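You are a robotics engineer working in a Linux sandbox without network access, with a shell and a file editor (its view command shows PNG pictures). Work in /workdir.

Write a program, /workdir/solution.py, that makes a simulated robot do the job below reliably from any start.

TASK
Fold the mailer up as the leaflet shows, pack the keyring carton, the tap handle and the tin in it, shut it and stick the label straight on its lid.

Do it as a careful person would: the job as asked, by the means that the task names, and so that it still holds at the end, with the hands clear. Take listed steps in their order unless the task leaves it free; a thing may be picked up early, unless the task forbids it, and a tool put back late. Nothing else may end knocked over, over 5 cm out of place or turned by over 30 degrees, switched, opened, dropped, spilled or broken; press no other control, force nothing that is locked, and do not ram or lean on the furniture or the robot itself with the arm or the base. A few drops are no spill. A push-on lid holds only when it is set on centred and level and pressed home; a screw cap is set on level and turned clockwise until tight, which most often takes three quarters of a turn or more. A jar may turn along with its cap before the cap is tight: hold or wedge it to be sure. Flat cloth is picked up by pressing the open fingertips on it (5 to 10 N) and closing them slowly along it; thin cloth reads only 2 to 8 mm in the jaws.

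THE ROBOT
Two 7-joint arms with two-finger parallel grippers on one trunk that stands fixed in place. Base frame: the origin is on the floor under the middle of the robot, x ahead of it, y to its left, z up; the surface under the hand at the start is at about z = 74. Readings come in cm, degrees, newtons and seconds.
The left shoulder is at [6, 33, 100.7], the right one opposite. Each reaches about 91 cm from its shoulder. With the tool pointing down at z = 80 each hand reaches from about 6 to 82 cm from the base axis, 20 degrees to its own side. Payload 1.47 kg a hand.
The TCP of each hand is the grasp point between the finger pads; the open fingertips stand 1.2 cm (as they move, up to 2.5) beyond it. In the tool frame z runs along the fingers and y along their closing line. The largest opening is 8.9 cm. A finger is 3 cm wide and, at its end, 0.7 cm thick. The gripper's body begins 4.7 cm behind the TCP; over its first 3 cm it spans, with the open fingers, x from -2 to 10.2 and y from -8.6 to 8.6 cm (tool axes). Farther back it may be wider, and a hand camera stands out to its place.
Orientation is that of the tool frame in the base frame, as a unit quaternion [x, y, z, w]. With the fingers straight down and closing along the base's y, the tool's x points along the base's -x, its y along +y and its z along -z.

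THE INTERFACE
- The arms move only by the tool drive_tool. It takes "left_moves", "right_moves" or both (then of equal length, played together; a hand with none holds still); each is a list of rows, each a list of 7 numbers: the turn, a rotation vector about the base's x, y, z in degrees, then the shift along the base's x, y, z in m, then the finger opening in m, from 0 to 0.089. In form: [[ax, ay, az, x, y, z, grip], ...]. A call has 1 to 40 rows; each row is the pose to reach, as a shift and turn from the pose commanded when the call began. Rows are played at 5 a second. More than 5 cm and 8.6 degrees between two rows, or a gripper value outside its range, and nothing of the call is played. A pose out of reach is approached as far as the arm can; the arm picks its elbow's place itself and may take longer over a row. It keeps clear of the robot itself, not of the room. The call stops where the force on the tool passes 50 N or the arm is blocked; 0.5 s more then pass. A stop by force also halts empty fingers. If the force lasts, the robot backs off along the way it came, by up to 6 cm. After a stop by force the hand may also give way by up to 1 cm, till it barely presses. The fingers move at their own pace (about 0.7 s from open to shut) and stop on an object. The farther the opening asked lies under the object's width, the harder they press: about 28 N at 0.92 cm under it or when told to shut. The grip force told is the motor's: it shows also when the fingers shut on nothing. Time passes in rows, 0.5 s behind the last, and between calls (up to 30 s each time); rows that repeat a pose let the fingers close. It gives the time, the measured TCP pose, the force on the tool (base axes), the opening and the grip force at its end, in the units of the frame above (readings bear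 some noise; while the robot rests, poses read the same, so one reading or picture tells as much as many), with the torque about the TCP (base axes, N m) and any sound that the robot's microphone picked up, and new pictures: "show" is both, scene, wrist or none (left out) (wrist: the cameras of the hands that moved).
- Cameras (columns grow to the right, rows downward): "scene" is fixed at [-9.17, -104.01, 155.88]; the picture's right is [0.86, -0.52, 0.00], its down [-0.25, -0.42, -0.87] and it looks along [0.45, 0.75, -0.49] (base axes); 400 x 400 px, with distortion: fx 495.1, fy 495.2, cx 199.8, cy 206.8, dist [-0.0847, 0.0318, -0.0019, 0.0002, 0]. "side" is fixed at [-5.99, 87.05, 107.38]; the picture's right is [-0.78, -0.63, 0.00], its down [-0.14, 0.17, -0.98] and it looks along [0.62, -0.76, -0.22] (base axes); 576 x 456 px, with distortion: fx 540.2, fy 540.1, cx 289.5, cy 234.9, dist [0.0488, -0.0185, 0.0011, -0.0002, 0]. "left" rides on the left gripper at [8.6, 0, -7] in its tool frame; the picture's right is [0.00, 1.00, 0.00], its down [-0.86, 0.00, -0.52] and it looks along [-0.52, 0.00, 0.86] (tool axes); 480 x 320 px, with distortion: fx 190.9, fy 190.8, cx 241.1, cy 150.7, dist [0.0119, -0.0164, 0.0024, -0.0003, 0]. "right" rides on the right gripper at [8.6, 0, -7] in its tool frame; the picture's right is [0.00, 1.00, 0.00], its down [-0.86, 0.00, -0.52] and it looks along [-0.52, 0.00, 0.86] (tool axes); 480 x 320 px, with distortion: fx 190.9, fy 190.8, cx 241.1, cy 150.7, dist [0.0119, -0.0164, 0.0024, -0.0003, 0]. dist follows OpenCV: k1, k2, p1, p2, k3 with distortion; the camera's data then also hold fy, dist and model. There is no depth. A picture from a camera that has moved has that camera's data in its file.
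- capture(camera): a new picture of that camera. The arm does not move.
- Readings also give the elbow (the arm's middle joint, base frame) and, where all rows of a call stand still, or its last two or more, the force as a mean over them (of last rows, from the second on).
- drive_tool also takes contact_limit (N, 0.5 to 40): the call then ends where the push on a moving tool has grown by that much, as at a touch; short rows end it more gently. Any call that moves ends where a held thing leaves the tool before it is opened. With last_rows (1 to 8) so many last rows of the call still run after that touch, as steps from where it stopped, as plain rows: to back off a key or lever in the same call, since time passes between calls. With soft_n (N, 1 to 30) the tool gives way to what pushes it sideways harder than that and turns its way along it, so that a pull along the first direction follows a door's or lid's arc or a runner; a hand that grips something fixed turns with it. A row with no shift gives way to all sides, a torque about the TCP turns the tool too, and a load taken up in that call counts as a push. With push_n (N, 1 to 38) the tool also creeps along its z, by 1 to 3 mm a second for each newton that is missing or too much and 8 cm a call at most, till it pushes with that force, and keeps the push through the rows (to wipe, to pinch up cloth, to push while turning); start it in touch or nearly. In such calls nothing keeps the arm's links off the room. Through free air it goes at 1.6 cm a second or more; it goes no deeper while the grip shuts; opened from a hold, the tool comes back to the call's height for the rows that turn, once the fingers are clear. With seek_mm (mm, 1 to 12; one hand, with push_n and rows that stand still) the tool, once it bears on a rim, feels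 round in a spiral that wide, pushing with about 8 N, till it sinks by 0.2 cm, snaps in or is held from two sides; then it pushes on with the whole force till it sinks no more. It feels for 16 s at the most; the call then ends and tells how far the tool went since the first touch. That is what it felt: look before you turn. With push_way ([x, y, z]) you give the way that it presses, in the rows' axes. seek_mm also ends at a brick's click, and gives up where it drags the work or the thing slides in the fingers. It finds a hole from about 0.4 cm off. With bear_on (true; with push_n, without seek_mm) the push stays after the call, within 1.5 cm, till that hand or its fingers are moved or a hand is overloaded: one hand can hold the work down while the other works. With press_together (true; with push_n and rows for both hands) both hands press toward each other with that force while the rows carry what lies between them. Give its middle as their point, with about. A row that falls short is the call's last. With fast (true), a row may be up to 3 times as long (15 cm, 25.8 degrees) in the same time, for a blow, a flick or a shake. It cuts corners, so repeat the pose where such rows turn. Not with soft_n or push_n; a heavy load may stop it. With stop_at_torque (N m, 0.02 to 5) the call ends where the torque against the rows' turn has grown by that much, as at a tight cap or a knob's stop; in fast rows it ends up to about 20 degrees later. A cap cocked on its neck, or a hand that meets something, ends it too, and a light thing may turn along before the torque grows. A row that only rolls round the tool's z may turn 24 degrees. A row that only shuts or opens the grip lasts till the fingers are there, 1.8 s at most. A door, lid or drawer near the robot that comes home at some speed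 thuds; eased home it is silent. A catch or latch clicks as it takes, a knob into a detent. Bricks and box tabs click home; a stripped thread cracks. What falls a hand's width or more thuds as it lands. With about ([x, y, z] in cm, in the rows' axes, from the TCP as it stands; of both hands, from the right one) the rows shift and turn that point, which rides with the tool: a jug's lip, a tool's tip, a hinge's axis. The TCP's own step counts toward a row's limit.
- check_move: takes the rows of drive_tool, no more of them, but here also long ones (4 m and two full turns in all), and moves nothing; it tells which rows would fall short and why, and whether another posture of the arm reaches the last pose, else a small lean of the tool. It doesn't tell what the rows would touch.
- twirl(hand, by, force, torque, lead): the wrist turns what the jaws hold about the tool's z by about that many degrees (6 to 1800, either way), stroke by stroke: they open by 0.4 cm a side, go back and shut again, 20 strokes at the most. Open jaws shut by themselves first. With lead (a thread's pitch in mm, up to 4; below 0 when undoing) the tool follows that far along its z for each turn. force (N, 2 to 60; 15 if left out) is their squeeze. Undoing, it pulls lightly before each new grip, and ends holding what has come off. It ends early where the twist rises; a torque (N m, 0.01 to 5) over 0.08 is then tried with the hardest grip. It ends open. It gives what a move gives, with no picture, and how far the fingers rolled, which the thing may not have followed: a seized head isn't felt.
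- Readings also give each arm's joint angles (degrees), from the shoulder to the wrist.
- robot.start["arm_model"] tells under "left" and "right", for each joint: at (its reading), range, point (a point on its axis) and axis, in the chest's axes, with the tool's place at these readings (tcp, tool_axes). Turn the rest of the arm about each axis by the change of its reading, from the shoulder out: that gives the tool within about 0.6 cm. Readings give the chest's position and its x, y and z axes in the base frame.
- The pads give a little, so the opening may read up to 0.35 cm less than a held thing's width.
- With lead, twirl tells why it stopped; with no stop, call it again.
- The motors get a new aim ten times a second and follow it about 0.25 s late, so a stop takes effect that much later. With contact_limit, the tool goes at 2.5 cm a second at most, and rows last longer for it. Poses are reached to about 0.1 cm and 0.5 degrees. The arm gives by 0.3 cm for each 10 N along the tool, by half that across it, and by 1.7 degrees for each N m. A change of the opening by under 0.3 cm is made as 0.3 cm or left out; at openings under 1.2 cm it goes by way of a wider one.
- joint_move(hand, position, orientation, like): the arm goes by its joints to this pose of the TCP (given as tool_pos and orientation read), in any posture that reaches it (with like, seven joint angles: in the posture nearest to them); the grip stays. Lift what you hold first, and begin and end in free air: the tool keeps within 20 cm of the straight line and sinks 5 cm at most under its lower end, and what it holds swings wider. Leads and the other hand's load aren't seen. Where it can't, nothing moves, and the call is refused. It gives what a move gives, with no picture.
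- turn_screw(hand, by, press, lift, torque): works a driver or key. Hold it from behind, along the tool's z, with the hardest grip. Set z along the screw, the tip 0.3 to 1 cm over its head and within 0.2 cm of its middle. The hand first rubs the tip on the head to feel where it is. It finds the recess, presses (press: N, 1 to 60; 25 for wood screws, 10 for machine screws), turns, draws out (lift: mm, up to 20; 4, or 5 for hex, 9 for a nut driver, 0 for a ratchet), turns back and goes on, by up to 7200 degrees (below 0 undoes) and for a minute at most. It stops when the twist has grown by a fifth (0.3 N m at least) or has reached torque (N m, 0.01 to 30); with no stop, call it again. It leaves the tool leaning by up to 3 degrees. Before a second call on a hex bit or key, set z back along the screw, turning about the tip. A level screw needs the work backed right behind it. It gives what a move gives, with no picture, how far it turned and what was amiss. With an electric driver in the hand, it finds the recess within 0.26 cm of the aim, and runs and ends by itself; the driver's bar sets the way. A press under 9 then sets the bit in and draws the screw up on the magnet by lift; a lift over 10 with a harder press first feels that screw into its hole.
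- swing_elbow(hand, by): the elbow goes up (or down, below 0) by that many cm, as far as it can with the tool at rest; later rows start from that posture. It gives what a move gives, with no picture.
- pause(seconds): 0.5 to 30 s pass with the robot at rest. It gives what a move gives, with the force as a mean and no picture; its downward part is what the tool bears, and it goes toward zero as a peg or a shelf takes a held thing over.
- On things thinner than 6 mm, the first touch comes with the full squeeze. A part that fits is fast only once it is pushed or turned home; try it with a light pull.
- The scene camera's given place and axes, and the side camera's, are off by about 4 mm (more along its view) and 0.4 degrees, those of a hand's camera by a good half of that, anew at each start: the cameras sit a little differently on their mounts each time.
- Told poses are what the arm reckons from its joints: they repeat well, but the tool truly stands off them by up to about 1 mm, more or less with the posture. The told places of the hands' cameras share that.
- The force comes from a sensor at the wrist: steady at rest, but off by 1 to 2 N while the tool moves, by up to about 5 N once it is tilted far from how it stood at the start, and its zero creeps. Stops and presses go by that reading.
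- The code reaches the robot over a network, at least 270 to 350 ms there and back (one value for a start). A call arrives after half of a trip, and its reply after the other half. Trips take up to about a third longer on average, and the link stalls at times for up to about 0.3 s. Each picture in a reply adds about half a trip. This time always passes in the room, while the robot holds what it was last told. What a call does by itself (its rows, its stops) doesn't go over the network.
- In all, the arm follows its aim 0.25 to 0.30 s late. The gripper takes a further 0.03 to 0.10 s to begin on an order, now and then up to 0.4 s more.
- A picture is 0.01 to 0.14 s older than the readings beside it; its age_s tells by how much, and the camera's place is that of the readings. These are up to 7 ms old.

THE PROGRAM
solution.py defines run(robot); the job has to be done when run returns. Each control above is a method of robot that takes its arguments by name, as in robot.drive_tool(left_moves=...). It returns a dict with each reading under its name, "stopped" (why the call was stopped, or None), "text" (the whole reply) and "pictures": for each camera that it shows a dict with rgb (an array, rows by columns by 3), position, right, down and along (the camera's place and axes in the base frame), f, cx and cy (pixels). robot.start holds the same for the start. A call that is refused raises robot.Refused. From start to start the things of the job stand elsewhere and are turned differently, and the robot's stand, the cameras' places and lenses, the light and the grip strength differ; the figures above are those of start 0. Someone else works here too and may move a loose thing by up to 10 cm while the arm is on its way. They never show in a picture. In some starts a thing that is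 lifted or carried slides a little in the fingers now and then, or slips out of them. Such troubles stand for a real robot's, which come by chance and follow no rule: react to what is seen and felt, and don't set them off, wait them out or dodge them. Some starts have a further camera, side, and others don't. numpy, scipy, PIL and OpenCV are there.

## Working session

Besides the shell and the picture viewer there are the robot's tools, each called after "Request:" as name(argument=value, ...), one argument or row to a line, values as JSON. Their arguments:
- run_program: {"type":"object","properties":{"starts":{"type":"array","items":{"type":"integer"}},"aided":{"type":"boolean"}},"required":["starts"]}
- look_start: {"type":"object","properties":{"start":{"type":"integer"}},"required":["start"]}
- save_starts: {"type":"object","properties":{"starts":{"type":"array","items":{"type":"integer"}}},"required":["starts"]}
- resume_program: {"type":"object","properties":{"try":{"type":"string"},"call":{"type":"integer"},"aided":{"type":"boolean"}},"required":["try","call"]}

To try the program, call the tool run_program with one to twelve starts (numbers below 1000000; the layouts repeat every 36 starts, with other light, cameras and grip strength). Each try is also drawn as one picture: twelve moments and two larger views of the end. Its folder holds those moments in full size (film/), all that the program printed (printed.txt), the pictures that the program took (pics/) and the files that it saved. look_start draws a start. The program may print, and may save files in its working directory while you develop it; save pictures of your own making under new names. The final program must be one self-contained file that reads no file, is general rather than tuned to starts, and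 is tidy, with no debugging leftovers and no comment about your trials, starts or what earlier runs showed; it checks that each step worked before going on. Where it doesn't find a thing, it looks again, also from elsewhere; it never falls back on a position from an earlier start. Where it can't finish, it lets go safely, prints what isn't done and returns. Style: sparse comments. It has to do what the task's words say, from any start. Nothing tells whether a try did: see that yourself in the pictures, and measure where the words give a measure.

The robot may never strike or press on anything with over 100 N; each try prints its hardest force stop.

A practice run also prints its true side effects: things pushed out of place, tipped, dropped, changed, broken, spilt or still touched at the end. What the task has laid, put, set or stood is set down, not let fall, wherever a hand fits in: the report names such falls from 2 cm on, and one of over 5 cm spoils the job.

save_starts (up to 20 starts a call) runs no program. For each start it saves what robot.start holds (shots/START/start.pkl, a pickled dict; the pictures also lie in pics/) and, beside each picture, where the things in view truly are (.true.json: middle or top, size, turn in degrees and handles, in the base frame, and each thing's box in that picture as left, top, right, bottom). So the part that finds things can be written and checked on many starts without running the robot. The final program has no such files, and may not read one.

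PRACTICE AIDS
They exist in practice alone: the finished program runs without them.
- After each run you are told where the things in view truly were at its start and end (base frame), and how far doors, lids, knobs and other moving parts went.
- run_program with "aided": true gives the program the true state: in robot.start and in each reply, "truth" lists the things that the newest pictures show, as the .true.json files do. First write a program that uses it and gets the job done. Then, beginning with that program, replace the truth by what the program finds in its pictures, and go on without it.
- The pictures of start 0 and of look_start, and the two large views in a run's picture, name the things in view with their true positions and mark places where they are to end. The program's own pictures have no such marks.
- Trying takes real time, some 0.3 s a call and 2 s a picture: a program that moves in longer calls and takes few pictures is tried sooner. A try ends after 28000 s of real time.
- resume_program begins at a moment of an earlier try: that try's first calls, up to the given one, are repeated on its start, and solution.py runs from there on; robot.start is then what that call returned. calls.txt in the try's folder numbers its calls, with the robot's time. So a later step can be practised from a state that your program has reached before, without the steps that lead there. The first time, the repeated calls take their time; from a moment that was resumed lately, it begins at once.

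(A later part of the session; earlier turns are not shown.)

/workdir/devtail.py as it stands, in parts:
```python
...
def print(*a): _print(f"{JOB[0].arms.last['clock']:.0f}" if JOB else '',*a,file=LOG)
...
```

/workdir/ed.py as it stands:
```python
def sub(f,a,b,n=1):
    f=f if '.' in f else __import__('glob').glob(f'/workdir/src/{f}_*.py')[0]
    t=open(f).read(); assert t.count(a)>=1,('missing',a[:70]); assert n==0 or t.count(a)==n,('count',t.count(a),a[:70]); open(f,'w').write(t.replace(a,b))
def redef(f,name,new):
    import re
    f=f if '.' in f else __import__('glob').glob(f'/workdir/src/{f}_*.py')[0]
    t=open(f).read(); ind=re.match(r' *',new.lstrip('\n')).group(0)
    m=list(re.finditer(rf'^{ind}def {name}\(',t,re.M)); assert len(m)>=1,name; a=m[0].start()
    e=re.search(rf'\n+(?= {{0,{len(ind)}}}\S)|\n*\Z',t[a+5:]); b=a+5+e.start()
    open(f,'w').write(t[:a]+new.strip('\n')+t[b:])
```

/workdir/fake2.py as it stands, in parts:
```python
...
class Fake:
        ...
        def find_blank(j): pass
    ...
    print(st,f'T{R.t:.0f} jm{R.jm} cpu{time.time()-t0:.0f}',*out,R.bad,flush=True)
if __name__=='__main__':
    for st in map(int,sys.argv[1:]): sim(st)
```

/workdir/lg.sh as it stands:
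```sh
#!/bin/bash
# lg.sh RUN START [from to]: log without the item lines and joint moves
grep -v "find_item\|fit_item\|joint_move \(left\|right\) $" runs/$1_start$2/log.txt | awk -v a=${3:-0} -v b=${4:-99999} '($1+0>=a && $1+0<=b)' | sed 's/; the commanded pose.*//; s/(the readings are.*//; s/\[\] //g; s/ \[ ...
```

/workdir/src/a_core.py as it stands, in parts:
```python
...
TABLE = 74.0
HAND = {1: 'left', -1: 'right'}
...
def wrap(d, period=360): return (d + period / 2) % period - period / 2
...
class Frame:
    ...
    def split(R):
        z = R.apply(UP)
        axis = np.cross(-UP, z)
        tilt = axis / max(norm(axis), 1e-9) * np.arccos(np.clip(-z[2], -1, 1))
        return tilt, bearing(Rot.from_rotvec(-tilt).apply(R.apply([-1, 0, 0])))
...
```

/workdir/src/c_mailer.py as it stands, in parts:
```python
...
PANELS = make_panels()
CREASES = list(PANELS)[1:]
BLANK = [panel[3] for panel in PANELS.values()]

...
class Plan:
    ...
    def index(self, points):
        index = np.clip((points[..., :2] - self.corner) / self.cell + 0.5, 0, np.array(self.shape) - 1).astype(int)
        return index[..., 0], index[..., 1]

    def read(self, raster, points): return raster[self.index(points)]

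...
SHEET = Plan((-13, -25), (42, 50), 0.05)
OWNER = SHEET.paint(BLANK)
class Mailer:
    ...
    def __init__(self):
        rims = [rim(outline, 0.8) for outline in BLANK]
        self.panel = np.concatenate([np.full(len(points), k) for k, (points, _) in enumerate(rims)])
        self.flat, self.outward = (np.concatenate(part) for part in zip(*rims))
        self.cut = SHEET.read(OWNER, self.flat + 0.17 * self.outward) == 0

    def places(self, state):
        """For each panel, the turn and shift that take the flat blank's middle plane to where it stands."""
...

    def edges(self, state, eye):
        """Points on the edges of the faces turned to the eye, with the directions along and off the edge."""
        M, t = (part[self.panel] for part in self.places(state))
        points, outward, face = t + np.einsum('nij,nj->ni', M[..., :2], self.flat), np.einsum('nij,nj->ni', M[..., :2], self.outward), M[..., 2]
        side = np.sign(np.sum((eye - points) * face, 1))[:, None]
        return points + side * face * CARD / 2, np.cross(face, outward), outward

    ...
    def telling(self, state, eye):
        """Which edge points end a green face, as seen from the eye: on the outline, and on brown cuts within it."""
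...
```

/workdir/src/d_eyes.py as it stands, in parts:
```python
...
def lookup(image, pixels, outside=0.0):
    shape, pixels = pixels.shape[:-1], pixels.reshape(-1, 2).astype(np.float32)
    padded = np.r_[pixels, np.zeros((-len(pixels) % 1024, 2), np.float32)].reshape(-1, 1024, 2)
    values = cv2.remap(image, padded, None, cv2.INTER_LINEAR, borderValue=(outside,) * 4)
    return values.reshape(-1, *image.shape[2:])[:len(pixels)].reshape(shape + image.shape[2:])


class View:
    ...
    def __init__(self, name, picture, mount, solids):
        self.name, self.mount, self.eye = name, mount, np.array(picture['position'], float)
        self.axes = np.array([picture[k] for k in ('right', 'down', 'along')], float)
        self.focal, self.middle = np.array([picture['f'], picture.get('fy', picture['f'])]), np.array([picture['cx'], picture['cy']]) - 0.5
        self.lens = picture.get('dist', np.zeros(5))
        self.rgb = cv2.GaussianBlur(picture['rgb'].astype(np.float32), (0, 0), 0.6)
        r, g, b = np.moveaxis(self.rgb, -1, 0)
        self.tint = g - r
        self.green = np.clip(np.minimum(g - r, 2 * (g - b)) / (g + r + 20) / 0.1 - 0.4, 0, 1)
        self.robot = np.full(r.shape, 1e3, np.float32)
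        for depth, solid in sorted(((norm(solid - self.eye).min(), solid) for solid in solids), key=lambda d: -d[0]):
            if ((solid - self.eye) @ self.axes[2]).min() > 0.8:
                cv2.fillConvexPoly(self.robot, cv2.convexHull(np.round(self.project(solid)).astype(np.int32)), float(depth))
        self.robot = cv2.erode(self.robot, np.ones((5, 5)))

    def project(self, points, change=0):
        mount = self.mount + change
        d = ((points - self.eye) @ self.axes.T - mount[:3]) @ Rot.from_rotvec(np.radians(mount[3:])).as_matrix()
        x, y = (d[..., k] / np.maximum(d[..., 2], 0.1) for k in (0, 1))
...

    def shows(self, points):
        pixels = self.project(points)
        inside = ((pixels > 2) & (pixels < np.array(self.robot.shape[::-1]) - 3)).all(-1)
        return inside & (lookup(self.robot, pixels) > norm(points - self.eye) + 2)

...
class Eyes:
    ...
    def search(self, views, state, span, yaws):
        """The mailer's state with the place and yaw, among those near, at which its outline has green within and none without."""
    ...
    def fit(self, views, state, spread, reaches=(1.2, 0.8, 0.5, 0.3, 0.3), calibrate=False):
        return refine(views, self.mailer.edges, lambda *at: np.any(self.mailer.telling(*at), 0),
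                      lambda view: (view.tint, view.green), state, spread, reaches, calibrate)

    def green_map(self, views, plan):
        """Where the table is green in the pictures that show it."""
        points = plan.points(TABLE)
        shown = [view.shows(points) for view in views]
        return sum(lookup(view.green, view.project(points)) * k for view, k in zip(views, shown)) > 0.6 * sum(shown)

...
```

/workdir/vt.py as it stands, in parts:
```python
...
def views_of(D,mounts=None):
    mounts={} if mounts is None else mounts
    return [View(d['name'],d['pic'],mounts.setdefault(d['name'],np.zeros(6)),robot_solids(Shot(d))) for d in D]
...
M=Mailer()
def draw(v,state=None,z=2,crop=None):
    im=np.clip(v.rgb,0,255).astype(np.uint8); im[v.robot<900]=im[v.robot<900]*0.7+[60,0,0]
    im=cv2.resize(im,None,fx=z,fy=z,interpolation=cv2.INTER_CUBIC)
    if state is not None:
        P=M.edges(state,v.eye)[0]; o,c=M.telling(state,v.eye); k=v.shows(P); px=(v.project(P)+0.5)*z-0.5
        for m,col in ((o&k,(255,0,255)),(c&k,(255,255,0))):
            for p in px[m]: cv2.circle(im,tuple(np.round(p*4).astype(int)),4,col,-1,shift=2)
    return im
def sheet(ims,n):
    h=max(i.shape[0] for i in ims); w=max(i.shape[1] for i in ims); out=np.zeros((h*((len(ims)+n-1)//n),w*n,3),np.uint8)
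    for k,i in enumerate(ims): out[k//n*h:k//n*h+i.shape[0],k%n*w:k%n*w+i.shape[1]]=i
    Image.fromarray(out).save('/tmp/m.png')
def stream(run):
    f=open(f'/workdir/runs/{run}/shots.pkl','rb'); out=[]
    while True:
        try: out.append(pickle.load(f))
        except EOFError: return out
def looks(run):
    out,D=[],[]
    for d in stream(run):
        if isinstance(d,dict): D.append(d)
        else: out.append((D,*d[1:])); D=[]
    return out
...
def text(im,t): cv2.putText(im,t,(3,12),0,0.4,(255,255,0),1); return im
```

View /tmp/m.png

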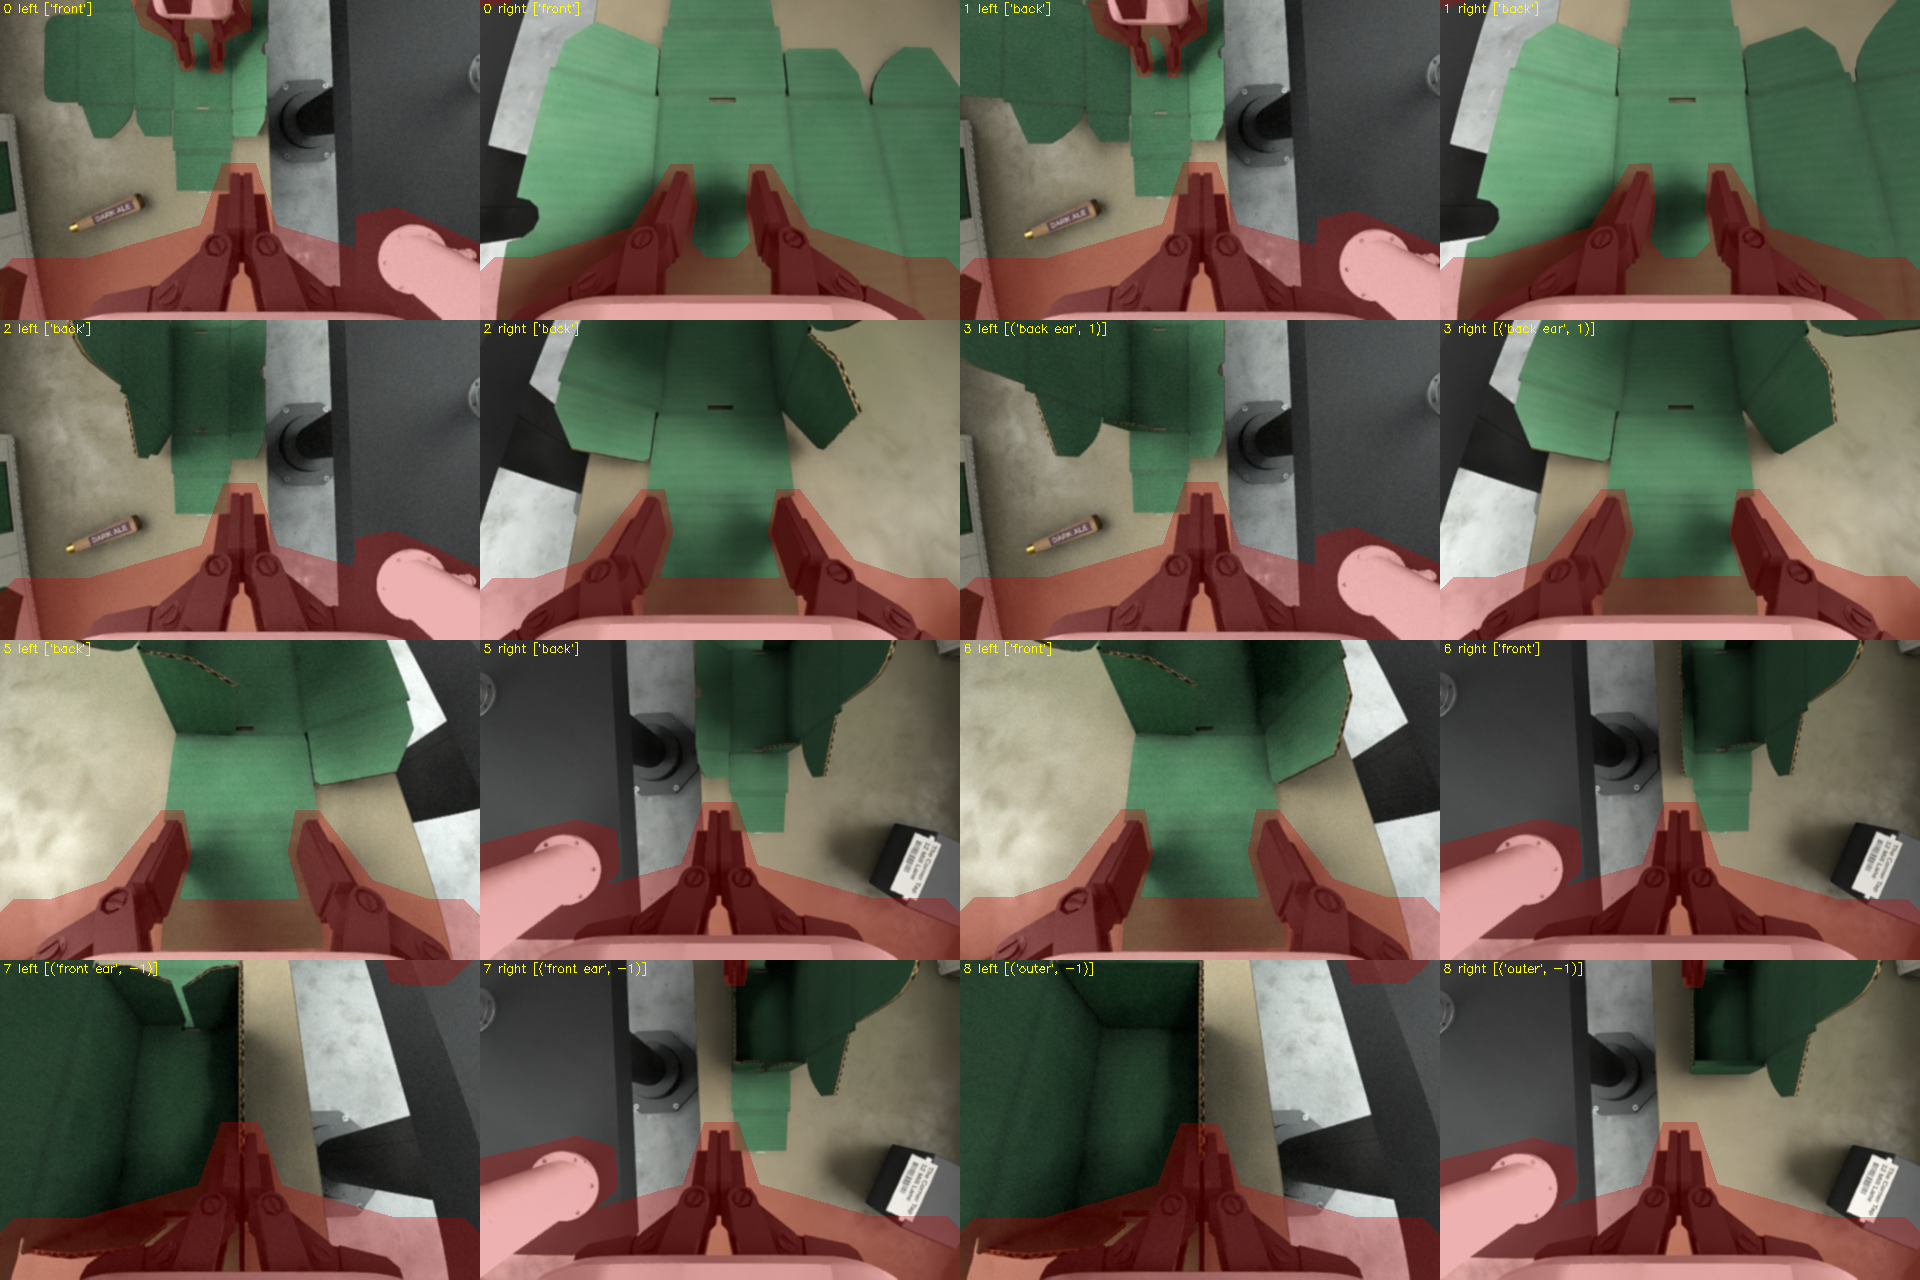

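```bash
cd /workdir && python3 - <<'E'
from ed import *
sub('c',"""        self.cut = SHEET.read(OWNER, self.flat + 0.17 * self.outward) == 0
""","""        self.cut = SHEET.read(OWNER, self.flat + 0.17 * self.outward) == 0
        self.rings = [np.linspace(outline, np.roll(outline, -1, 0), 4, False, axis=1).reshape(-1, 2) for outline in BLANK]
""")
sub('c',"""    def edges(self, state, eye):""","""    def faces(self, state):
        return [t + ring @ M[:, :2].T for M, t, ring in zip(*self.places(state), self.rings)]

    def edges(self, state, eye):""")
sub('d',"""        self.robot = cv2.erode(self.robot, np.ones((5, 5)))
""","""        self.robot = cv2.erode(self.robot, np.ones((5, 5)))
        self.votes = cv2.integral((2 * self.green - 1) * (self.robot > 900), sdepth=cv2.CV_32F)
        brown = cv2.morphologyEx((r - g) / (r + g + 20), cv2.MORPH_TOPHAT, np.ones((11, 11)))
        self.cuts = cv2.GaussianBlur(cv2.dilate(np.clip(brown / 0.1 - 0.5, 0, 1), np.ones((5, 5))), (0, 0), 1.2)
""".replace("cv2.integral((2 * self.green - 1) * (self.robot > 900), sdepth=cv2.CV_32F)","(2 * self.green - 1) * (self.robot > 900)"))
sub('d',"""    def green_map(self""","""    def agreement(self, views, state, cuts=False):
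        \"\"\"How well a state explains the green in the views, and the brown cut edges on it; about in cm2.\"\"\"
        faces, score = self.mailer.faces(state), 0
        for view in views:
            pixels = np.split(np.round(16 * view.project(np.concatenate(faces))).astype(np.int32), np.cumsum([len(face) for face in faces]))
            mask = np.zeros(view.votes.shape, np.uint8)
            for face in pixels[:-1]:
                cv2.fillPoly(mask, [face], 1, shift=4)
            score += cv2.mean(view.votes, mask)[0] * cv2.countNonZero(mask) * view.scale
            if cuts:
                points = self.mailer.edges(state, view.eye)[0]
                points = points[self.mailer.telling(state, view.eye)[1] & view.shows(points)]
                score += np.sum(lookup(view.cuts, view.project(points)) - 0.3) if len(points) else 0
        return score

    def green_map(self""")
sub('d',"""        self.lens = picture""","""        self.scale = (max(self.eye[2] - TABLE, 20) / picture['f']) ** 2
        self.lens = picture""")
E
cat > t8.py <<'E'
from vt import *
import types
def eyes(run):
    E=Eyes.__new__(Eyes); E.mailer=M; E.mounts={}
    S=[d for d in stream(run) if isinstance(d,dict)]
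    E.find_blank(views_of([S[4]]+S[:4],E.mounts))
    return E
if __name__=='__main__':
    run=sys.argv[1]; E=eyes(run); print(E.mounts)
    L=looks(run)
    for k in map(int,sys.argv[2].split(',')):
        D,before,exp,true,known,used=L[k]
        V=views_of([d for d in D if d['name'] in ('left','right') and 'look' in d['tag']][-2:],E.mounts)
        for c in list(exp)[:2]:
            i=3+CREASES.index(c); A=np.arange(-40,131,10)
            for cuts in (0,1):
                t0=time.time(); sc=np.array([E.agreement(V,np.r_[true[:i],a,true[i+1:]],cuts) for a in A])
                print(k,c,'%.0f'%true[i],c in known,' '.join('%d'%x for x in sc-sc.max()),'%.1f ms'%((time.time()-t0)/len(A)*1e3))
E
python3 t8.py 049_start1 0,1,2,3,4,5,6,7,8,9
```

```text
{'scene': array([ 0.17, -0.07,  0.02, -0.1 ,  0.14,  0.42]), 'left': array([ 0.02, -0.11,  0.19, -0.04,  0.07, -0.11]), 'right': array([ 0.04, -0.07, -0.16,  0.12, -0.09,  0.11])}
0 front 33 True -228 -186 -149 -121 -96 -66 -33 0 -3 -32 -70 -128 -206 -284 -343 -384 -385 -385 1.0 ms
0 front 33 True -230 -190 -151 -121 -96 -66 -33 0 -3 -32 -70 -128 -206 -284 -346 -387 -391 -393 7.2 ms
1 back 26 True -740 -627 -482 -362 -240 -123 -17 0 -15 -28 -61 -126 -217 -365 -532 -1181 -1186 -1196 0.7 ms
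1 back 26 True -738 -626 -482 -362 -240 -123 -17 0 -15 -28 -61 -127 -217 -365 -532 -1181 -1188 -1202 7.2 ms
2 back 94 True -66 -119 -188 -275 -344 -400 -453 -445 -425 -398 -357 -296 -196 -13 0 -189 -214 -241 0.6 ms
2 back 94 True -66 -119 -188 -275 -344 -400 -454 -445 -425 -398 -358 -296 -196 -13 0 -189 -218 -246 7.4 ms
2 ('back ear', 1) -29 False -2 0 -2 -6 -10 -10 -9 -9 -9 -10 -10 -10 -10 -10 -10 -10 -10 -10 0.7 ms
2 ('back ear', 1) -29 False -2 0 -2 -6 -10 -10 -9 -9 -9 -10 -10 -10 -10 -10 -12 -12 -12 -12 6.9 ms
3 ('back ear', 1) 90 False -20 -22 -23 -23 -22 -19 -15 -12 -8 -5 -2 0 0 0 0 0 0 0 0.6 ms
3 ('back ear', 1) 90 False -22 -24 -25 -25 -24 -21 -17 -14 -10 -8 -4 -2 -2 0 -1 -3 -3 -3 6.8 ms
3 back 77 True -402 -321 -283 -280 -281 -258 -247 -234 -217 -189 -144 -71 0 -182 -370 -530 -551 -574 0.6 ms
3 back 77 True -404 -323 -285 -283 -283 -260 -250 -237 -220 -191 -145 -72 0 -183 -370 -532 -558 -581 6.9 ms
4 ('back ear', -1) 90 False -21 -23 -23 -23 -23 -20 -16 -13 -9 -6 -3 -1 0 0 0 0 0 0 0.6 ms
4 ('back ear', -1) 90 False -24 -25 -26 -26 -25 -23 -19 -16 -12 -11 -6 -3 -2 0 0 -4 -4 -4 6.9 ms
4 back 73 True -408 -365 -324 -296 -256 -222 -196 -172 -150 -118 -68 0 -18 -201 -367 -507 -509 -521 0.6 ms
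4 back 73 True -414 -370 -329 -303 -261 -227 -201 -177 -155 -122 -70 0 -17 -201 -367 -510 -517 -529 6.9 ms
5 back 92 True -115 -164 -233 -317 -368 -412 -462 -456 -430 -399 -358 -295 -188 0 -63 -202 -203 -222 0.7 ms
5 back 92 True -123 -172 -241 -327 -376 -420 -470 -464 -438 -407 -365 -298 -189 0 -64 -204 -212 -232 7.1 ms
6 front 71 True -135 -140 -141 -139 -138 -136 -134 -129 -114 -87 -48 0 -22 -72 -102 -134 -140 -140 0.6 ms
6 front 71 True -138 -142 -143 -141 -138 -136 -134 -129 -114 -87 -48 0 -22 -72 -109 -142 -144 -146 7.2 ms
7 ('front ear', -1) 95 True -19 -14 -9 -5 0 0 0 0 0 0 0 0 0 0 0 0 0 0 0.7 ms
7 ('front ear', -1) 95 True -25 -19 -14 -10 -5 -5 -5 -5 -5 -6 -6 -5 -2 0 -1 -5 -6 -6 7.1 ms
8 ('outer', -1) 90 False -74 -78 -82 -83 -80 -74 -72 -67 -58 -49 -35 -19 -2 0 -10 -15 -18 -20 0.7 ms
8 ('outer', -1) 90 False -80 -81 -85 -86 -83 -78 -76 -71 -62 -53 -39 -23 -6 0 -13 -18 -20 -23 7.1 ms
8 ('top', -1) 90 False 0 0 0 0 0 0 0 0 0 0 0 0 0 0 0 -10 -22 -33 0.6 ms
8 ('top', -1) 90 False -1 -1 -1 -2 0 -1 0 0 0 0 0 0 0 0 0 -11 -23 -35 7.1 ms
9 ('front ear', 1) 93 True -22 -16 -10 -5 0 0 0 0 0 0 0 0 0 0 0 0 0 0 0.7 ms
9 ('front ear', 1) 93 True -30 -24 -18 -13 -7 -8 -7 -8 -9 -9 -8 -6 -3 0 -2 -6 -9 -9 7.3 ms
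```

```bash
cd /workdir && W=170 ./lg.sh 049 0 100 420 | head -40; W=170 ./lg.sh 049 24 0 2000 | grep -v "label\|BLANK" | head -50
```

```text
104   slide L 0,0,0
104   STOP stopped in row 2 (left hand): the force on the tool passed its limit at 50 N 
105 Trouble: stopped in row 2 (left hand): the force on the tool passed its limit at 50 N 
107   slide L 0,0,0
114 BLANK [41.6, 0.0, 349.2] err [-0.2, -0.0, 0.3]
134   slide L 0,0,0 -1,0,6 -2,1,8
140   slide R 0,0,0 -2,-2,7 -2,-2,7
141   slide L 0,0,0
143   slide R 0,0,0
150 BLANK [44.9, 7.7, 355.5] err [-0.2, -0.0, 0.5]
170   slide L 0,0,0 -1,1,7 -1,1,7
175   slide R 0,0,0 -1,-2,5 -2,-3,8
176   slide L 0,0,0
178   slide R 0,0,0
185 BLANK [45.1, 8.8, -1.4] err [-0.3, -0.1, -0.4]
191 BLANK [45.2, 8.8, -1.4] err [-0.1, -0.0, 0.2]
206   hold_base R 0,0,0 -3,-3,12 -6,-7,24
229   lift_front L 0,0,0 -3,0,8 -9,0,8 -5,1,1 -4,0,-2 -5,1,-1 -4,1,1 0,0,0
233 LOOK @45.8,9.0,-2 FW=31
267   lift_back L 0,0,0 -2,1,4 6,1,3 6,2,0 4,2,-1 7,2,-1 1,0,-1 0,0,0
270 LOOK @45.6,9.1,-1 BW=26
289   hold_side R -1,-1,1 -3,0,14 -6,-2,22g7.5
312   fold_back L 0,0,0 0,0,0 0,0,0
316 LOOK @46.2,9.1,1 BW=3 LBE=-29? RBE=0
348   fold_back L 0,0,0 0,0,0 0,0,0
352 LOOK @46.2,9.1,1 BW=3 LBE=-29? RBE=0
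381   fold_back L 0,0,0 0,0,0 0,0,0
385 LOOK @46.3,9.1,1 BW=3 LBE=-29? RBE=0
413   fold_back L 0,0,0 0,0,0 0,0,0
416 LOOK @46.3,9.1,1 BW=3 LBE=-29? RBE=0
12 GOAL [45.0, 1.5, 0.0] 1 edge 35.75
12 DRAG tin [56.5, 28.5]
34   slide L 0,0,0 -2,0,7 -2,0,8 0,0,0
38 DRAG keyring carton [67.0, 24.0]
55   slide L -1,0,0 -1,0,4 -2,0,8 0,0,-1
78   slide L 0,0,0 -1,1,7 -2,1,9
83   slide R 0,0,0 -2,-1,6 -3,-2,8
84   slide L 0,0,0
85   slide R 0,0,0
107   hold_base R 0,0,0
107   STOP stopped in row 2 (right hand): the force on the tool passed its limit at 50 N 
108 Trouble: stopped in row 2 (right hand): the force on the tool passed its limit at 50 N 
109   hold_base R 0,0,0
113 LOOK @45.6,1.2,1 FW=29?
124   hold_base R 0,0,0 -3,-4,16 -3,-5,24
153   lift_back L 0,0,0 -3,1,6 6,1,2 7,2,0 4,3,0 5,2,0 1,1,0 -1,0,0
157 LOOK @45.6,1.3,1 FW=0 BW=26
177   hold_side R 0,0,0 0,1,15 -3,-1,27g7.3
201   fold_back L 1,0,0 3,-1,25 0,0,0
204 LOOK @45.5,1.3,2 BW=96 LBE=-29? RBE=-38
224   fold_back_ear L 0,0,0 -1,0,1 0,0,-1
230 LOOK @45.5,1.3,2 BW=79 LBE=90?
250   hold_side L 0,0,-1 -1,0,17 -2,1,25
265   fold_back_ear R 0,0,0 -1,-1,0 0,0,0
272 LOOK @45.7,1.3,2 BW=75 RBE=90?
289   square_back R 2,-1,1 0,0,0
292 LOOK @45.5,1.3,2 BW=93
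314   fold_front R 0,0,0 0,0,0
317 LOOK @45.6,1.2,2 FW=0
336   fold_front R 0,0,0 0,0,0
339 LOOK @45.6,1.2,2 FW=0
359   fold_front R 0,0,0 0,0,0
362 LOOK @45.6,1.2,2 FW=0
381   fold_front R 0,0,0 0,0,0
384 LOOK @45.6,1.2,2 FW=0
```

```bash
cd /workdir && python3 - <<'E'
from ed import *
sub('d',"""    def green_map(self""","""    def climb(self, views, state, doubt):
        \"\"\"Improves a state by ever smaller steps; a change by its doubt has to explain 2 cm2 more.\"\"\"
        def merit(trial): return self.agreement(views, trial) - 2 * np.sum(np.abs(trial - state) / doubt)
        steps = np.diag(np.r_[1, 1, 3, np.full(len(CREASES), 8)])
        steps = [*steps, *(steps[SLOT[name]] - steps[SLOT[PANELS[name][0]]] for name in ('lid', 'flap', ('top', 1), ('top', -1)))]
        best = merit(state), state
        for size in (1, 1, 0.5, 0.5, 0.25):
            for step in steps:
                for way in (size, -size):
                    while (trial := (merit(best[1] + way * step), best[1] + way * step))[0] > best[0]:
                        best = trial
        return best[1]

    def scan(self, views, state, before, names):
        \"\"\"Tries each of the named creases at all angles; without a sign to the contrary it stays as it was before.\"\"\"
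        for name in names:
            trials = np.tile(state, (36, 1))
            trials[:, SLOT[name]] = np.r_[before[SLOT[name]], state[SLOT[name]], np.arange(-45, 121, 5)]
            scores = [self.agreement(views, trial, 'ear' in name[0]) for trial in trials]
            state = trials[np.argmax(scores - 0.02 * np.abs(trials[:, SLOT[name]] - before[SLOT[name]]))]
        return state

    def track(self, views, before, expected):
        \"\"\"The mailer's state after a move that should have brought creases to the expected angles, or None.\"\"\"
        guess = before.copy()
        guess[[SLOT[name] for name in expected]] = list(expected.values())
        doubt = np.r_[1, 1, 3, np.full(len(CREASES), 6)]
        for lost in (False, True):
            starts = [self.search(views, start, 12, start[2] + np.arange(-40, 41, 5)) if lost else start for start in (guess, before)]
            state = max((self.climb(views, start, doubt) for start in starts[:1 + bool(expected)]), key=partial(self.agreement, views))
            state = self.scan(views, state, before, [*expected, *(['back', 'front', 'lid'] if lost else [])])
            state, _, found = self.fit(views, self.climb(views, state, doubt), doubt / 2, (0.6, 0.4, 0.3, 0.3))
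            self.found = found
            if found > 0.5:
                return state

    def green_map(self""")
sub('c',"BLANK = [","SLOT = {name: 3 + k for k, name in enumerate(CREASES)}\nBLANK = [")
E
cat > t9.py <<'E'
from t8 import *
NAMES={'front':'FW','back':'BW','lid':'L','flap':'TF'}
for s in HAND:
    for k,n in (('outer','OW'),('top','WT'),('inner','IW'),('front ear','FE'),('back ear','BE'),('wing','LW')): NAMES[k,s]='LR'[s<0]+n
for run in sys.argv[1].split(','):
    E=eyes(run); L=looks(run); state=None
    for k,(D,before,exp,true,known,used) in enumerate(L):
        if len(sys.argv)>2 and not int(sys.argv[2])<=k<=int(sys.argv[3]): continue
        V=views_of([d for d in D if d['name'] in ('left','right') and 'look' in d['tag']][-2:],E.mounts)
        if state is None: state=before
        t0=time.time(); st=E.track(V,state,exp)
        if st is None: print(k,'LOST',E.found); state=true; continue
        state=st
        out=[f"{NAMES[c]}={st[SLOT[c]]:.0f}"+('?' if c not in known else f"({true[SLOT[c]]:.0f})") for c in CREASES if c in exp or abs(st[SLOT[c]]-true[SLOT[c]])>5]
        print(k,'%.1fs f%.2f'%(time.time()-t0,E.found),'%.1f,%.1f,%.1f'%tuple(wrap(st[:3]-true[:3]))+('' if 'pose' in known else '?'),*out)
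E
python3 t9.py 049_start1
```

```text
0 0.6s f0.88 -0.1,0.1,0.1 FW=32(33)
1 0.6s f0.87 -0.1,0.2,0.2 BW=27(26) L=6(1)
2 1.1s f0.84 -0.1,0.1,0.5 BW=92(94) LBE=-34? RBE=-29(-32)
3 0.8s f0.73 -0.2,0.0,0.2 BW=77(77) LOW=6? LBE=95?
4 0.8s f0.71 -0.2,0.1,0.5 BW=71(73) LOW=6(-0) LBE=95(87) RBE=95?
5 0.5s f0.82 -0.0,0.1,0.1 BW=92(92) LOW=5(-0) LBE=94(87)
6 0.5s f0.77 -0.1,0.1,-0.2 FW=72(71) LOW=6(-0) LBE=92(87)
7 0.8s f0.52 0.2,0.3,-1.3 LOW=6(0) LBE=92(87) RFE=94(95)
8 1.1s f0.51 0.2,0.3,-1.2 FW=91(90) BW=90(88) LOW=6(0) LBE=92(87) ROW=90? RWT=-0? RIW=-0(85) RFE=85(90) RBE=80?
9 0.8s f0.66 -0.5,0.1,-1.6 LFE=95(93) RWT=-0(94) RIW=-0(85) RBE=80(89)
10 1.1s f0.68 -0.2,0.1,-0.2 FW=93? BW=89? TF=6(0) LOW=2? LWT=0? LIW=-0? LFE=86(93) LBE=95(86) RWT=-0(95) RIW=-0(85) RBE=80(90)
11 1.1s f0.71 -0.2,0.1,-0.3 FW=93? BW=90? LOW=3? LWT=1? LIW=-4? LFE=86(93) LBE=94(86) RWT=-0(95) RIW=-0(84) RFE=84(90) RBE=80(89)
12 1.1s f0.66 -0.3,0.1,-0.1 FW=93? BW=89? TF=6(0) LOW=3? LWT=1? LIW=-4(0) LFE=85(92) LBE=94(86) RWT=-0(95) RIW=-0(85) RFE=84? RBE=80(90)
13 LOST 0.2713178294573643
14 LOST 0.4017094017094017
15 LOST 0.45454545454545453
16 0.3s f0.72 -0.1,0.1,0.0
17 LOST 0.41237113402061853
18 1.5s f0.51 -0.0,0.2,0.5 RLW=65?
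19 0.5s f0.52 -0.0,0.1,-0.3 L=-4(1) TF=35(44) RLW=65?
20 1.1s f0.67 0.2,-0.0,-0.1 L=-4(1) TF=35(44) RLW=65(92)
21 0.5s f0.64 0.2,-0.1,-0.1 L=-3(-1) TF=35(64) RLW=65(91)
22 0.3s f0.68 0.1,-0.1,-0.2 TF=35(64) RLW=65(91)
23 LOST 0
24 LOST 0.0
```

```bash
cd /workdir && cat > t7.py <<'E'
from t8 import *
L=looks(sys.argv[1]); ims=[]; E=eyes(sys.argv[1])
for k in map(int,sys.argv[2].split(',')):
    D,before,exp,true,known,used=L[k]
    D=[d for d in D if 'look' in d['tag']]
    for v in views_of([d for d in D if d['name'] in ('left','right')][-2:],E.mounts):
        v.rgb=255*(v.rgb/255)**0.6
        im=draw(v,true,z=2)
        c=np.clip(v.project(np.array([[*true[:2],TABLE+5]]))[0,0],130,350)
        ims.append(text(im[:420,int(c*2-240):int(c*2+240)].copy(),f'{k} {v.name} {list(exp)[:1]}'))
sheet(ims,4)
E
python3 t7.py 049_start1 7,9,13,14,17,18
```

```text
(no output)
```

View /tmp/m.png

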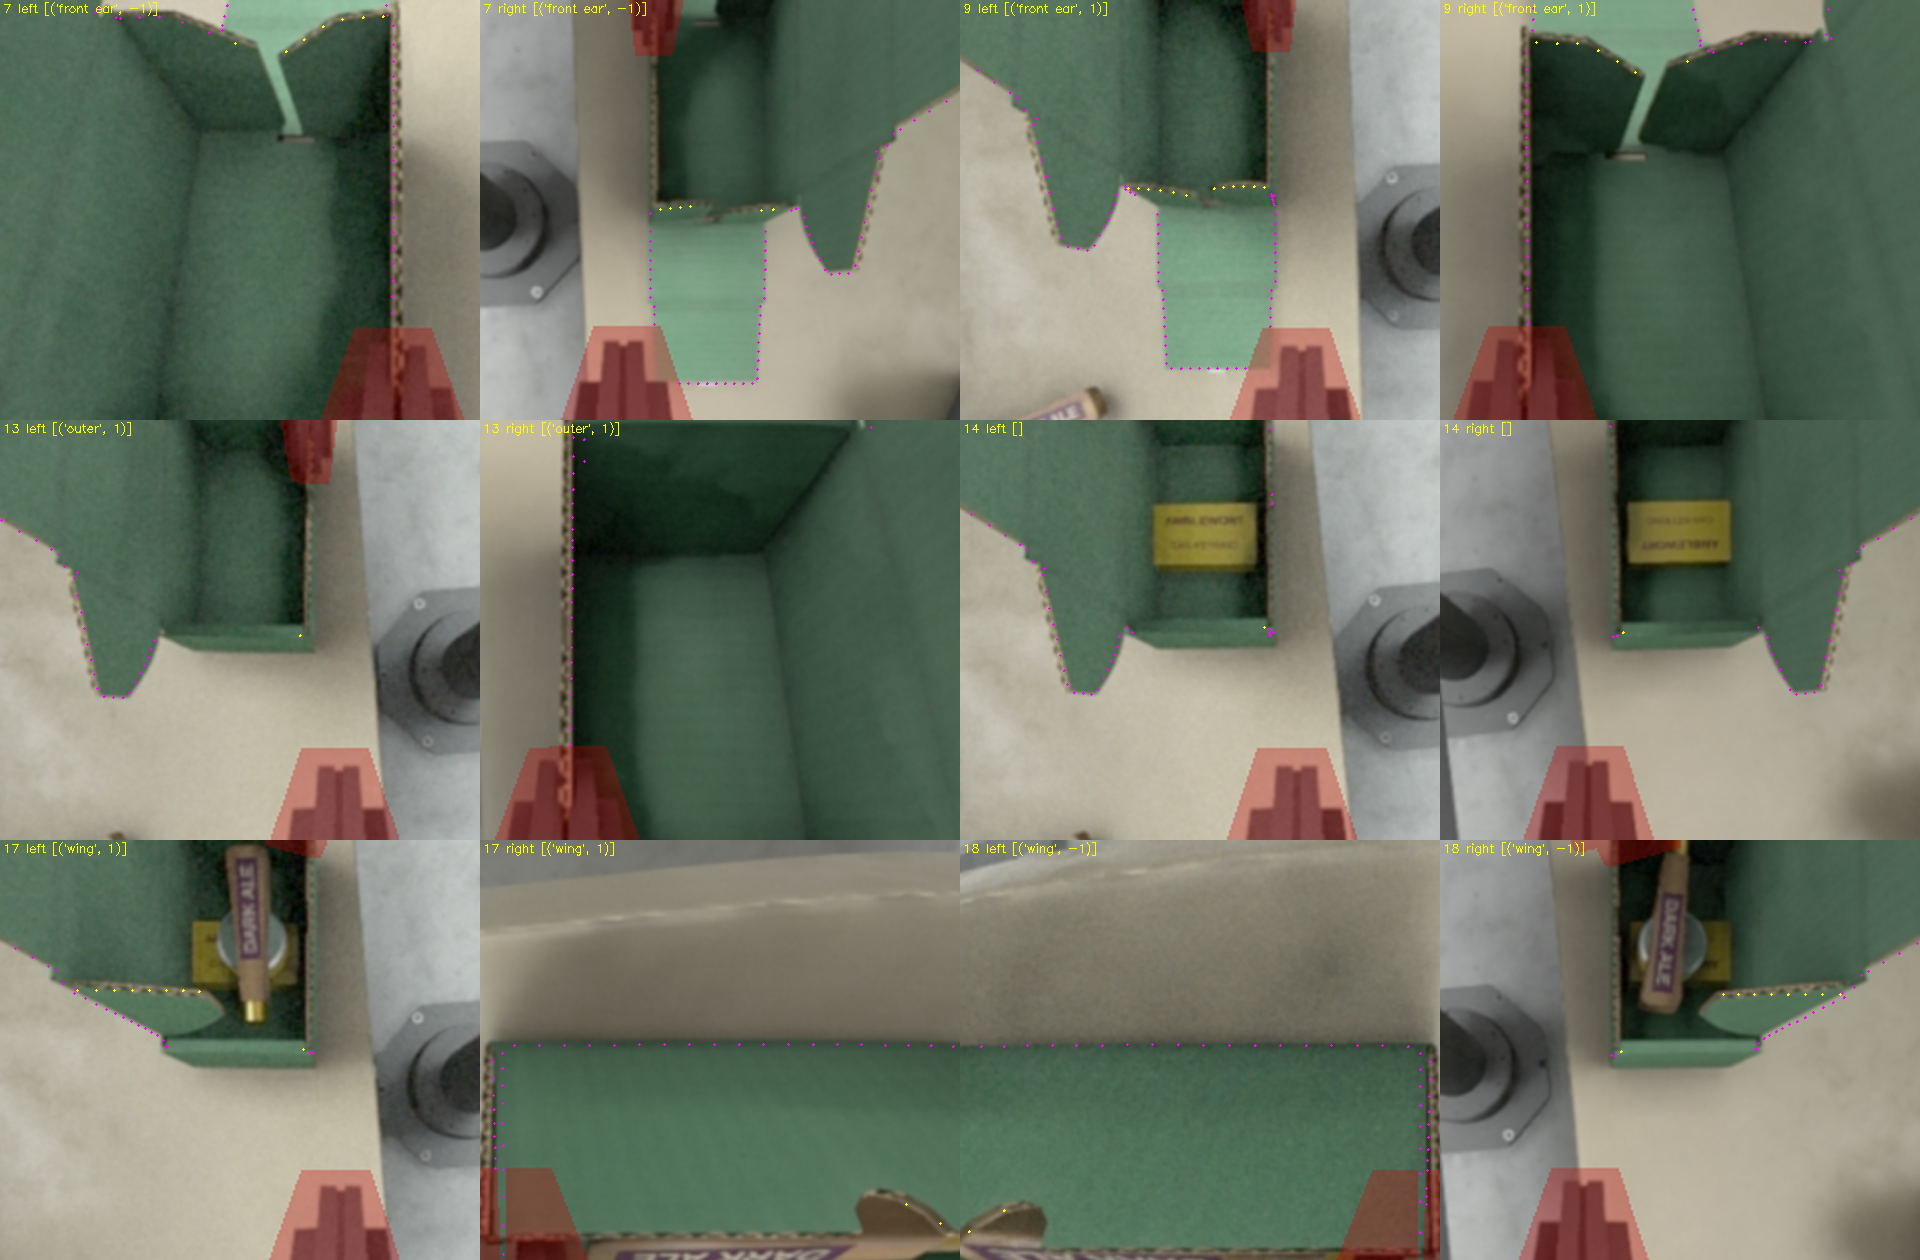

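```bash
cd /workdir && cat > t10.py <<'E'
from t9_ import *
for run in sys.argv[1].split(','):
    E=eyes(run); L=looks(run); rng=np.random.default_rng(0)
    for k,(D,before,exp,true,known,used) in enumerate(L):
        V=views_of([d for d in D if d['name'] in ('left','right') and 'look' in d['tag']][-2:],E.mounts)
        if 'pose' not in known or len(V)<2: continue
        doubt=np.r_[1,1,3,np.full(len(CREASES),6)]
        st0=true+np.r_[rng.normal(0,[.6,.6,2]),rng.normal(0,3,len(CREASES))*(np.abs(true[3:])>10)]
        a=E.climb(V,st0,doubt); b,_,f=E.fit(V,a,doubt/2,(0.6,0.4,0.3,0.3))
        def e(st): return '%5.2f %5.2f %5.1f'%tuple(wrap(st[:3]-true[:3]))+' '+' '.join(f"{NAMES[c]}{st[SLOT[c]]-true[SLOT[c]]:+.0f}" for c in known if c!='pose' and abs(st[SLOT[c]]-true[SLOT[c]])>4).ljust(24)
        print('%2d'%k,e(a),'|',e(b),'%.2f'%f,'q %.2f %.2f'%(E.quality(V,a),E.quality(V,true+np.pad([2,0,0],(0,len(CREASES))))))
E
cat > t9_.py <<'E'
from t8 import *
NAMES={'front':'FW','back':'BW','lid':'L','flap':'TF'}
for s in HAND:
    for k,n in (('outer','OW'),('top','WT'),('inner','IW'),('front ear','FE'),('back ear','BE'),('wing','LW')): NAMES[k,s]='LR'[s<0]+n
E
python3 - <<'E'
from ed import *
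redef('d','agreement','''
    def agreement(self, views, state, cuts=False):
        """How well a state explains the green in the views, and the brown cut edges on it; about in cm2."""
        faces, score = self.mailer.faces(state), 0
        for view in views:
            mask = view.silhouette(faces)
            score += cv2.mean(view.votes, mask)[0] * cv2.countNonZero(mask) * view.scale
            if cuts:
                points = self.mailer.edges(state, view.eye)[0]
                points = points[self.mailer.telling(state, view.eye)[1] & view.shows(points)]
                score += np.sum(lookup(view.cuts, view.project(points)) - 0.3) if len(points) else 0
        return score

    def quality(self, views, state):
        """How much greener the views are just within the state's silhouette than just outside it; 1 at best."""
        faces, bands = self.mailer.faces(state), ([0], [0])
        for view in views:
            mask = view.silhouette(faces) * 2.0 - 1
            for band, side in zip(bands, (1, -1)):
                depth = cv2.distanceTransform((side * mask > 0).astype(np.uint8), cv2.DIST_L2, 3)
                band += list(view.green[(depth > 2) & (depth < 7) & (view.robot > 900)])
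        return np.mean(bands[0]) - np.mean(bands[1])
''')
sub('d',"""    def shows(self, points):""","""    def silhouette(self, faces):
        pixels, mask = np.round(16 * self.project(np.concatenate(faces))).astype(np.int32), np.zeros(self.green.shape, np.uint8)
        for face in np.split(pixels, np.cumsum([len(face) for face in faces[:-1]])):
            cv2.fillPoly(mask, [face], 1, shift=4)
        return mask

    def shows(self, points):""")
sub('d',"for size in (1, 1, 0.5, 0.5, 0.25):","for size in (1, 1, 0.5, 0.5, 0.25, 0.25, 0.12):")
E
python3 t10.py 049_start1,049_start14
```

```text
 0 -0.04  0.04   0.2                          | -0.10  0.12   0.2                          0.89 q 0.98 0.24
 1  0.01  0.04   0.5 LFE+4                    | -0.10  0.15   0.3                          0.83 q 0.96 0.19
 2  0.10  0.03  -0.3                          | -0.07  0.08   0.2 LLW-4                    0.78 q 0.94 0.19
 3 -0.08  0.04  -0.6 RBE+5                    | -0.12  0.03  -0.2                          0.78 q 0.96 0.15
 4 -0.15  0.19   0.5                          | -0.13  0.11   0.6 LOW+5                    0.82 q 0.98 0.16
 5 -0.13  0.10  -0.4 BW-4 L+8                 | -0.08  0.08   0.1 L+5                      0.78 q 0.92 0.16
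 6  0.04  0.16  -0.2 LOW+5                    | -0.03 -0.01  -0.2 LOW+5                    0.78 q 0.95 0.11
 7  0.04 -0.01   0.6 FW+4                     | -0.16  0.00   0.8                          0.67 q 0.87 0.18
 8  0.49  0.19  -3.0 RIW-4 RFE+5              |  0.50  0.32  -2.6 RIW-4 RFE+5              0.75 q 0.90 0.19
 9  0.03 -0.20   0.4 RFE+4                    | -0.17 -0.02  -0.2 RFE+4                    0.71 q 0.82 0.19
10  0.08  0.10  -0.8 LLW+4                    | -0.05  0.12  -0.7                          0.54 q 0.80 0.10
11  0.71  0.08  -1.0 LFE+9 LLW+7 RFE+4        |  0.47  0.05  -0.6 LFE+9 LLW+5 RFE+4        0.55 q 0.84 0.12
12  0.84  0.02   0.1 LFE-9                    |  0.53 -0.02   0.2 LFE-9                    0.52 q 0.84 0.11
13 -0.47  0.06  -2.4                          | -0.68  0.14  -2.3                          0.58 q 0.70 0.23
14  2.51 -0.23  -0.2 LOW-4 LLW+9 ROW+4 RLW+10 |  2.37 -0.15   0.2 LOW-4 LLW+8 ROW+4 RLW+9  0.39 q 0.72 0.22
15  0.57 -0.02  -0.5 LLW+6                    |  0.44 -0.04  -0.1                          0.42 q 0.81 0.22
16  0.16 -0.02  -0.3 TF+5 LLW+6               |  0.05  0.04   0.0 TF+6                     0.40 q 0.73 0.23
17 -0.20 -0.18  -0.2 LWT-5 RFE-5              | -0.20 -0.11   0.3 LWT-5 RFE-5              0.53 q 0.80 0.22
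18 -0.12  0.29  -0.1 LWT-5 LIW+6 LLW+4        | -0.02  0.26   0.7 LWT-5 LIW+6 LLW+4        0.50 q 0.79 0.17
19 -0.05  0.07   1.1 BW+4 L-7 LLW+4           | -0.01  0.14  -0.0 L-7 LLW+4                0.50 q 0.83 0.18
20 -0.65  0.11  -1.0                          | -0.50  0.14  -0.9                          0.55 q 0.62 0.17
21  1.27  0.16   6.8 RWT-9                    |  1.10  0.05   5.4 RWT-9                    0.24 q 0.60 0.08
22  1.11  0.03   0.4 TF+6 LLW+6 RLW-4         |  0.50  0.09   0.1 TF+6 LLW+5               0.68 q 0.85 0.08
23  0.43 22.96  -1.1                          |  0.43 22.96  -1.1                          0.00 q 0.00 0.01
24 -14.04 -18.80  -0.2                          | -14.04 -18.80  -0.2                          0.00 q 0.08 -0.01
 0  0.08 -0.08   0.2                          |  0.01 -0.25   0.3                          0.76 q 0.96 0.25
 1  0.13 -0.08   0.1                          |  0.07 -0.25   0.1 L+5                      0.70 q 0.93 0.19
 2  0.47 -0.10   1.2                          |  0.15 -0.16   0.6 RLW-5                    0.59 q 0.87 0.21
 3 -0.21  0.29  -1.0 FW+9 LFE+11 LBE-6 LLW+12 | -0.06  0.13  -0.5 FW+5 LFE+8 LBE-6 LLW+10  0.50 q 0.86 0.19
 4 -0.03 -0.44   0.8 FW+5 RFE+7               |  0.07 -0.26   0.3 RFE+5                    0.63 q 0.92 0.17
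 5 -0.26 -0.90   2.2 FW+9 LLW+5 RFE+16 RLW+14 | -0.04 -0.63   1.6 RFE+13 RLW+13            0.41 q 0.76 0.14
 6  0.17 -0.21   0.2                          |  0.17 -0.20   0.6                          0.67 q 0.93 0.11
 7  0.91 -0.51   2.1 FW+4                     |  0.26 -0.26   0.5 FW+4                     0.66 q 0.91 0.21
 8  0.61 -0.68   1.5                          |  0.69 -0.49   1.6                          0.42 q 0.84 0.22
 9  0.03  0.05   0.4 LOW-6 RFE+4              |  0.16 -0.14   0.3 LOW-6                    0.53 q 0.77 0.23
10 -0.17  0.10   2.2                          |  0.08 -0.18   1.7                          0.55 q 0.71 0.27
11  0.83 -0.29  -1.0 LLW+12                   |  0.90 -0.18  -0.4 LLW+11                   0.32 q 0.77 0.25
12  0.84 -0.22   0.5 LWT-5                    |  0.81 -0.20   0.3 LWT-5                    0.39 q 0.84 0.25
```

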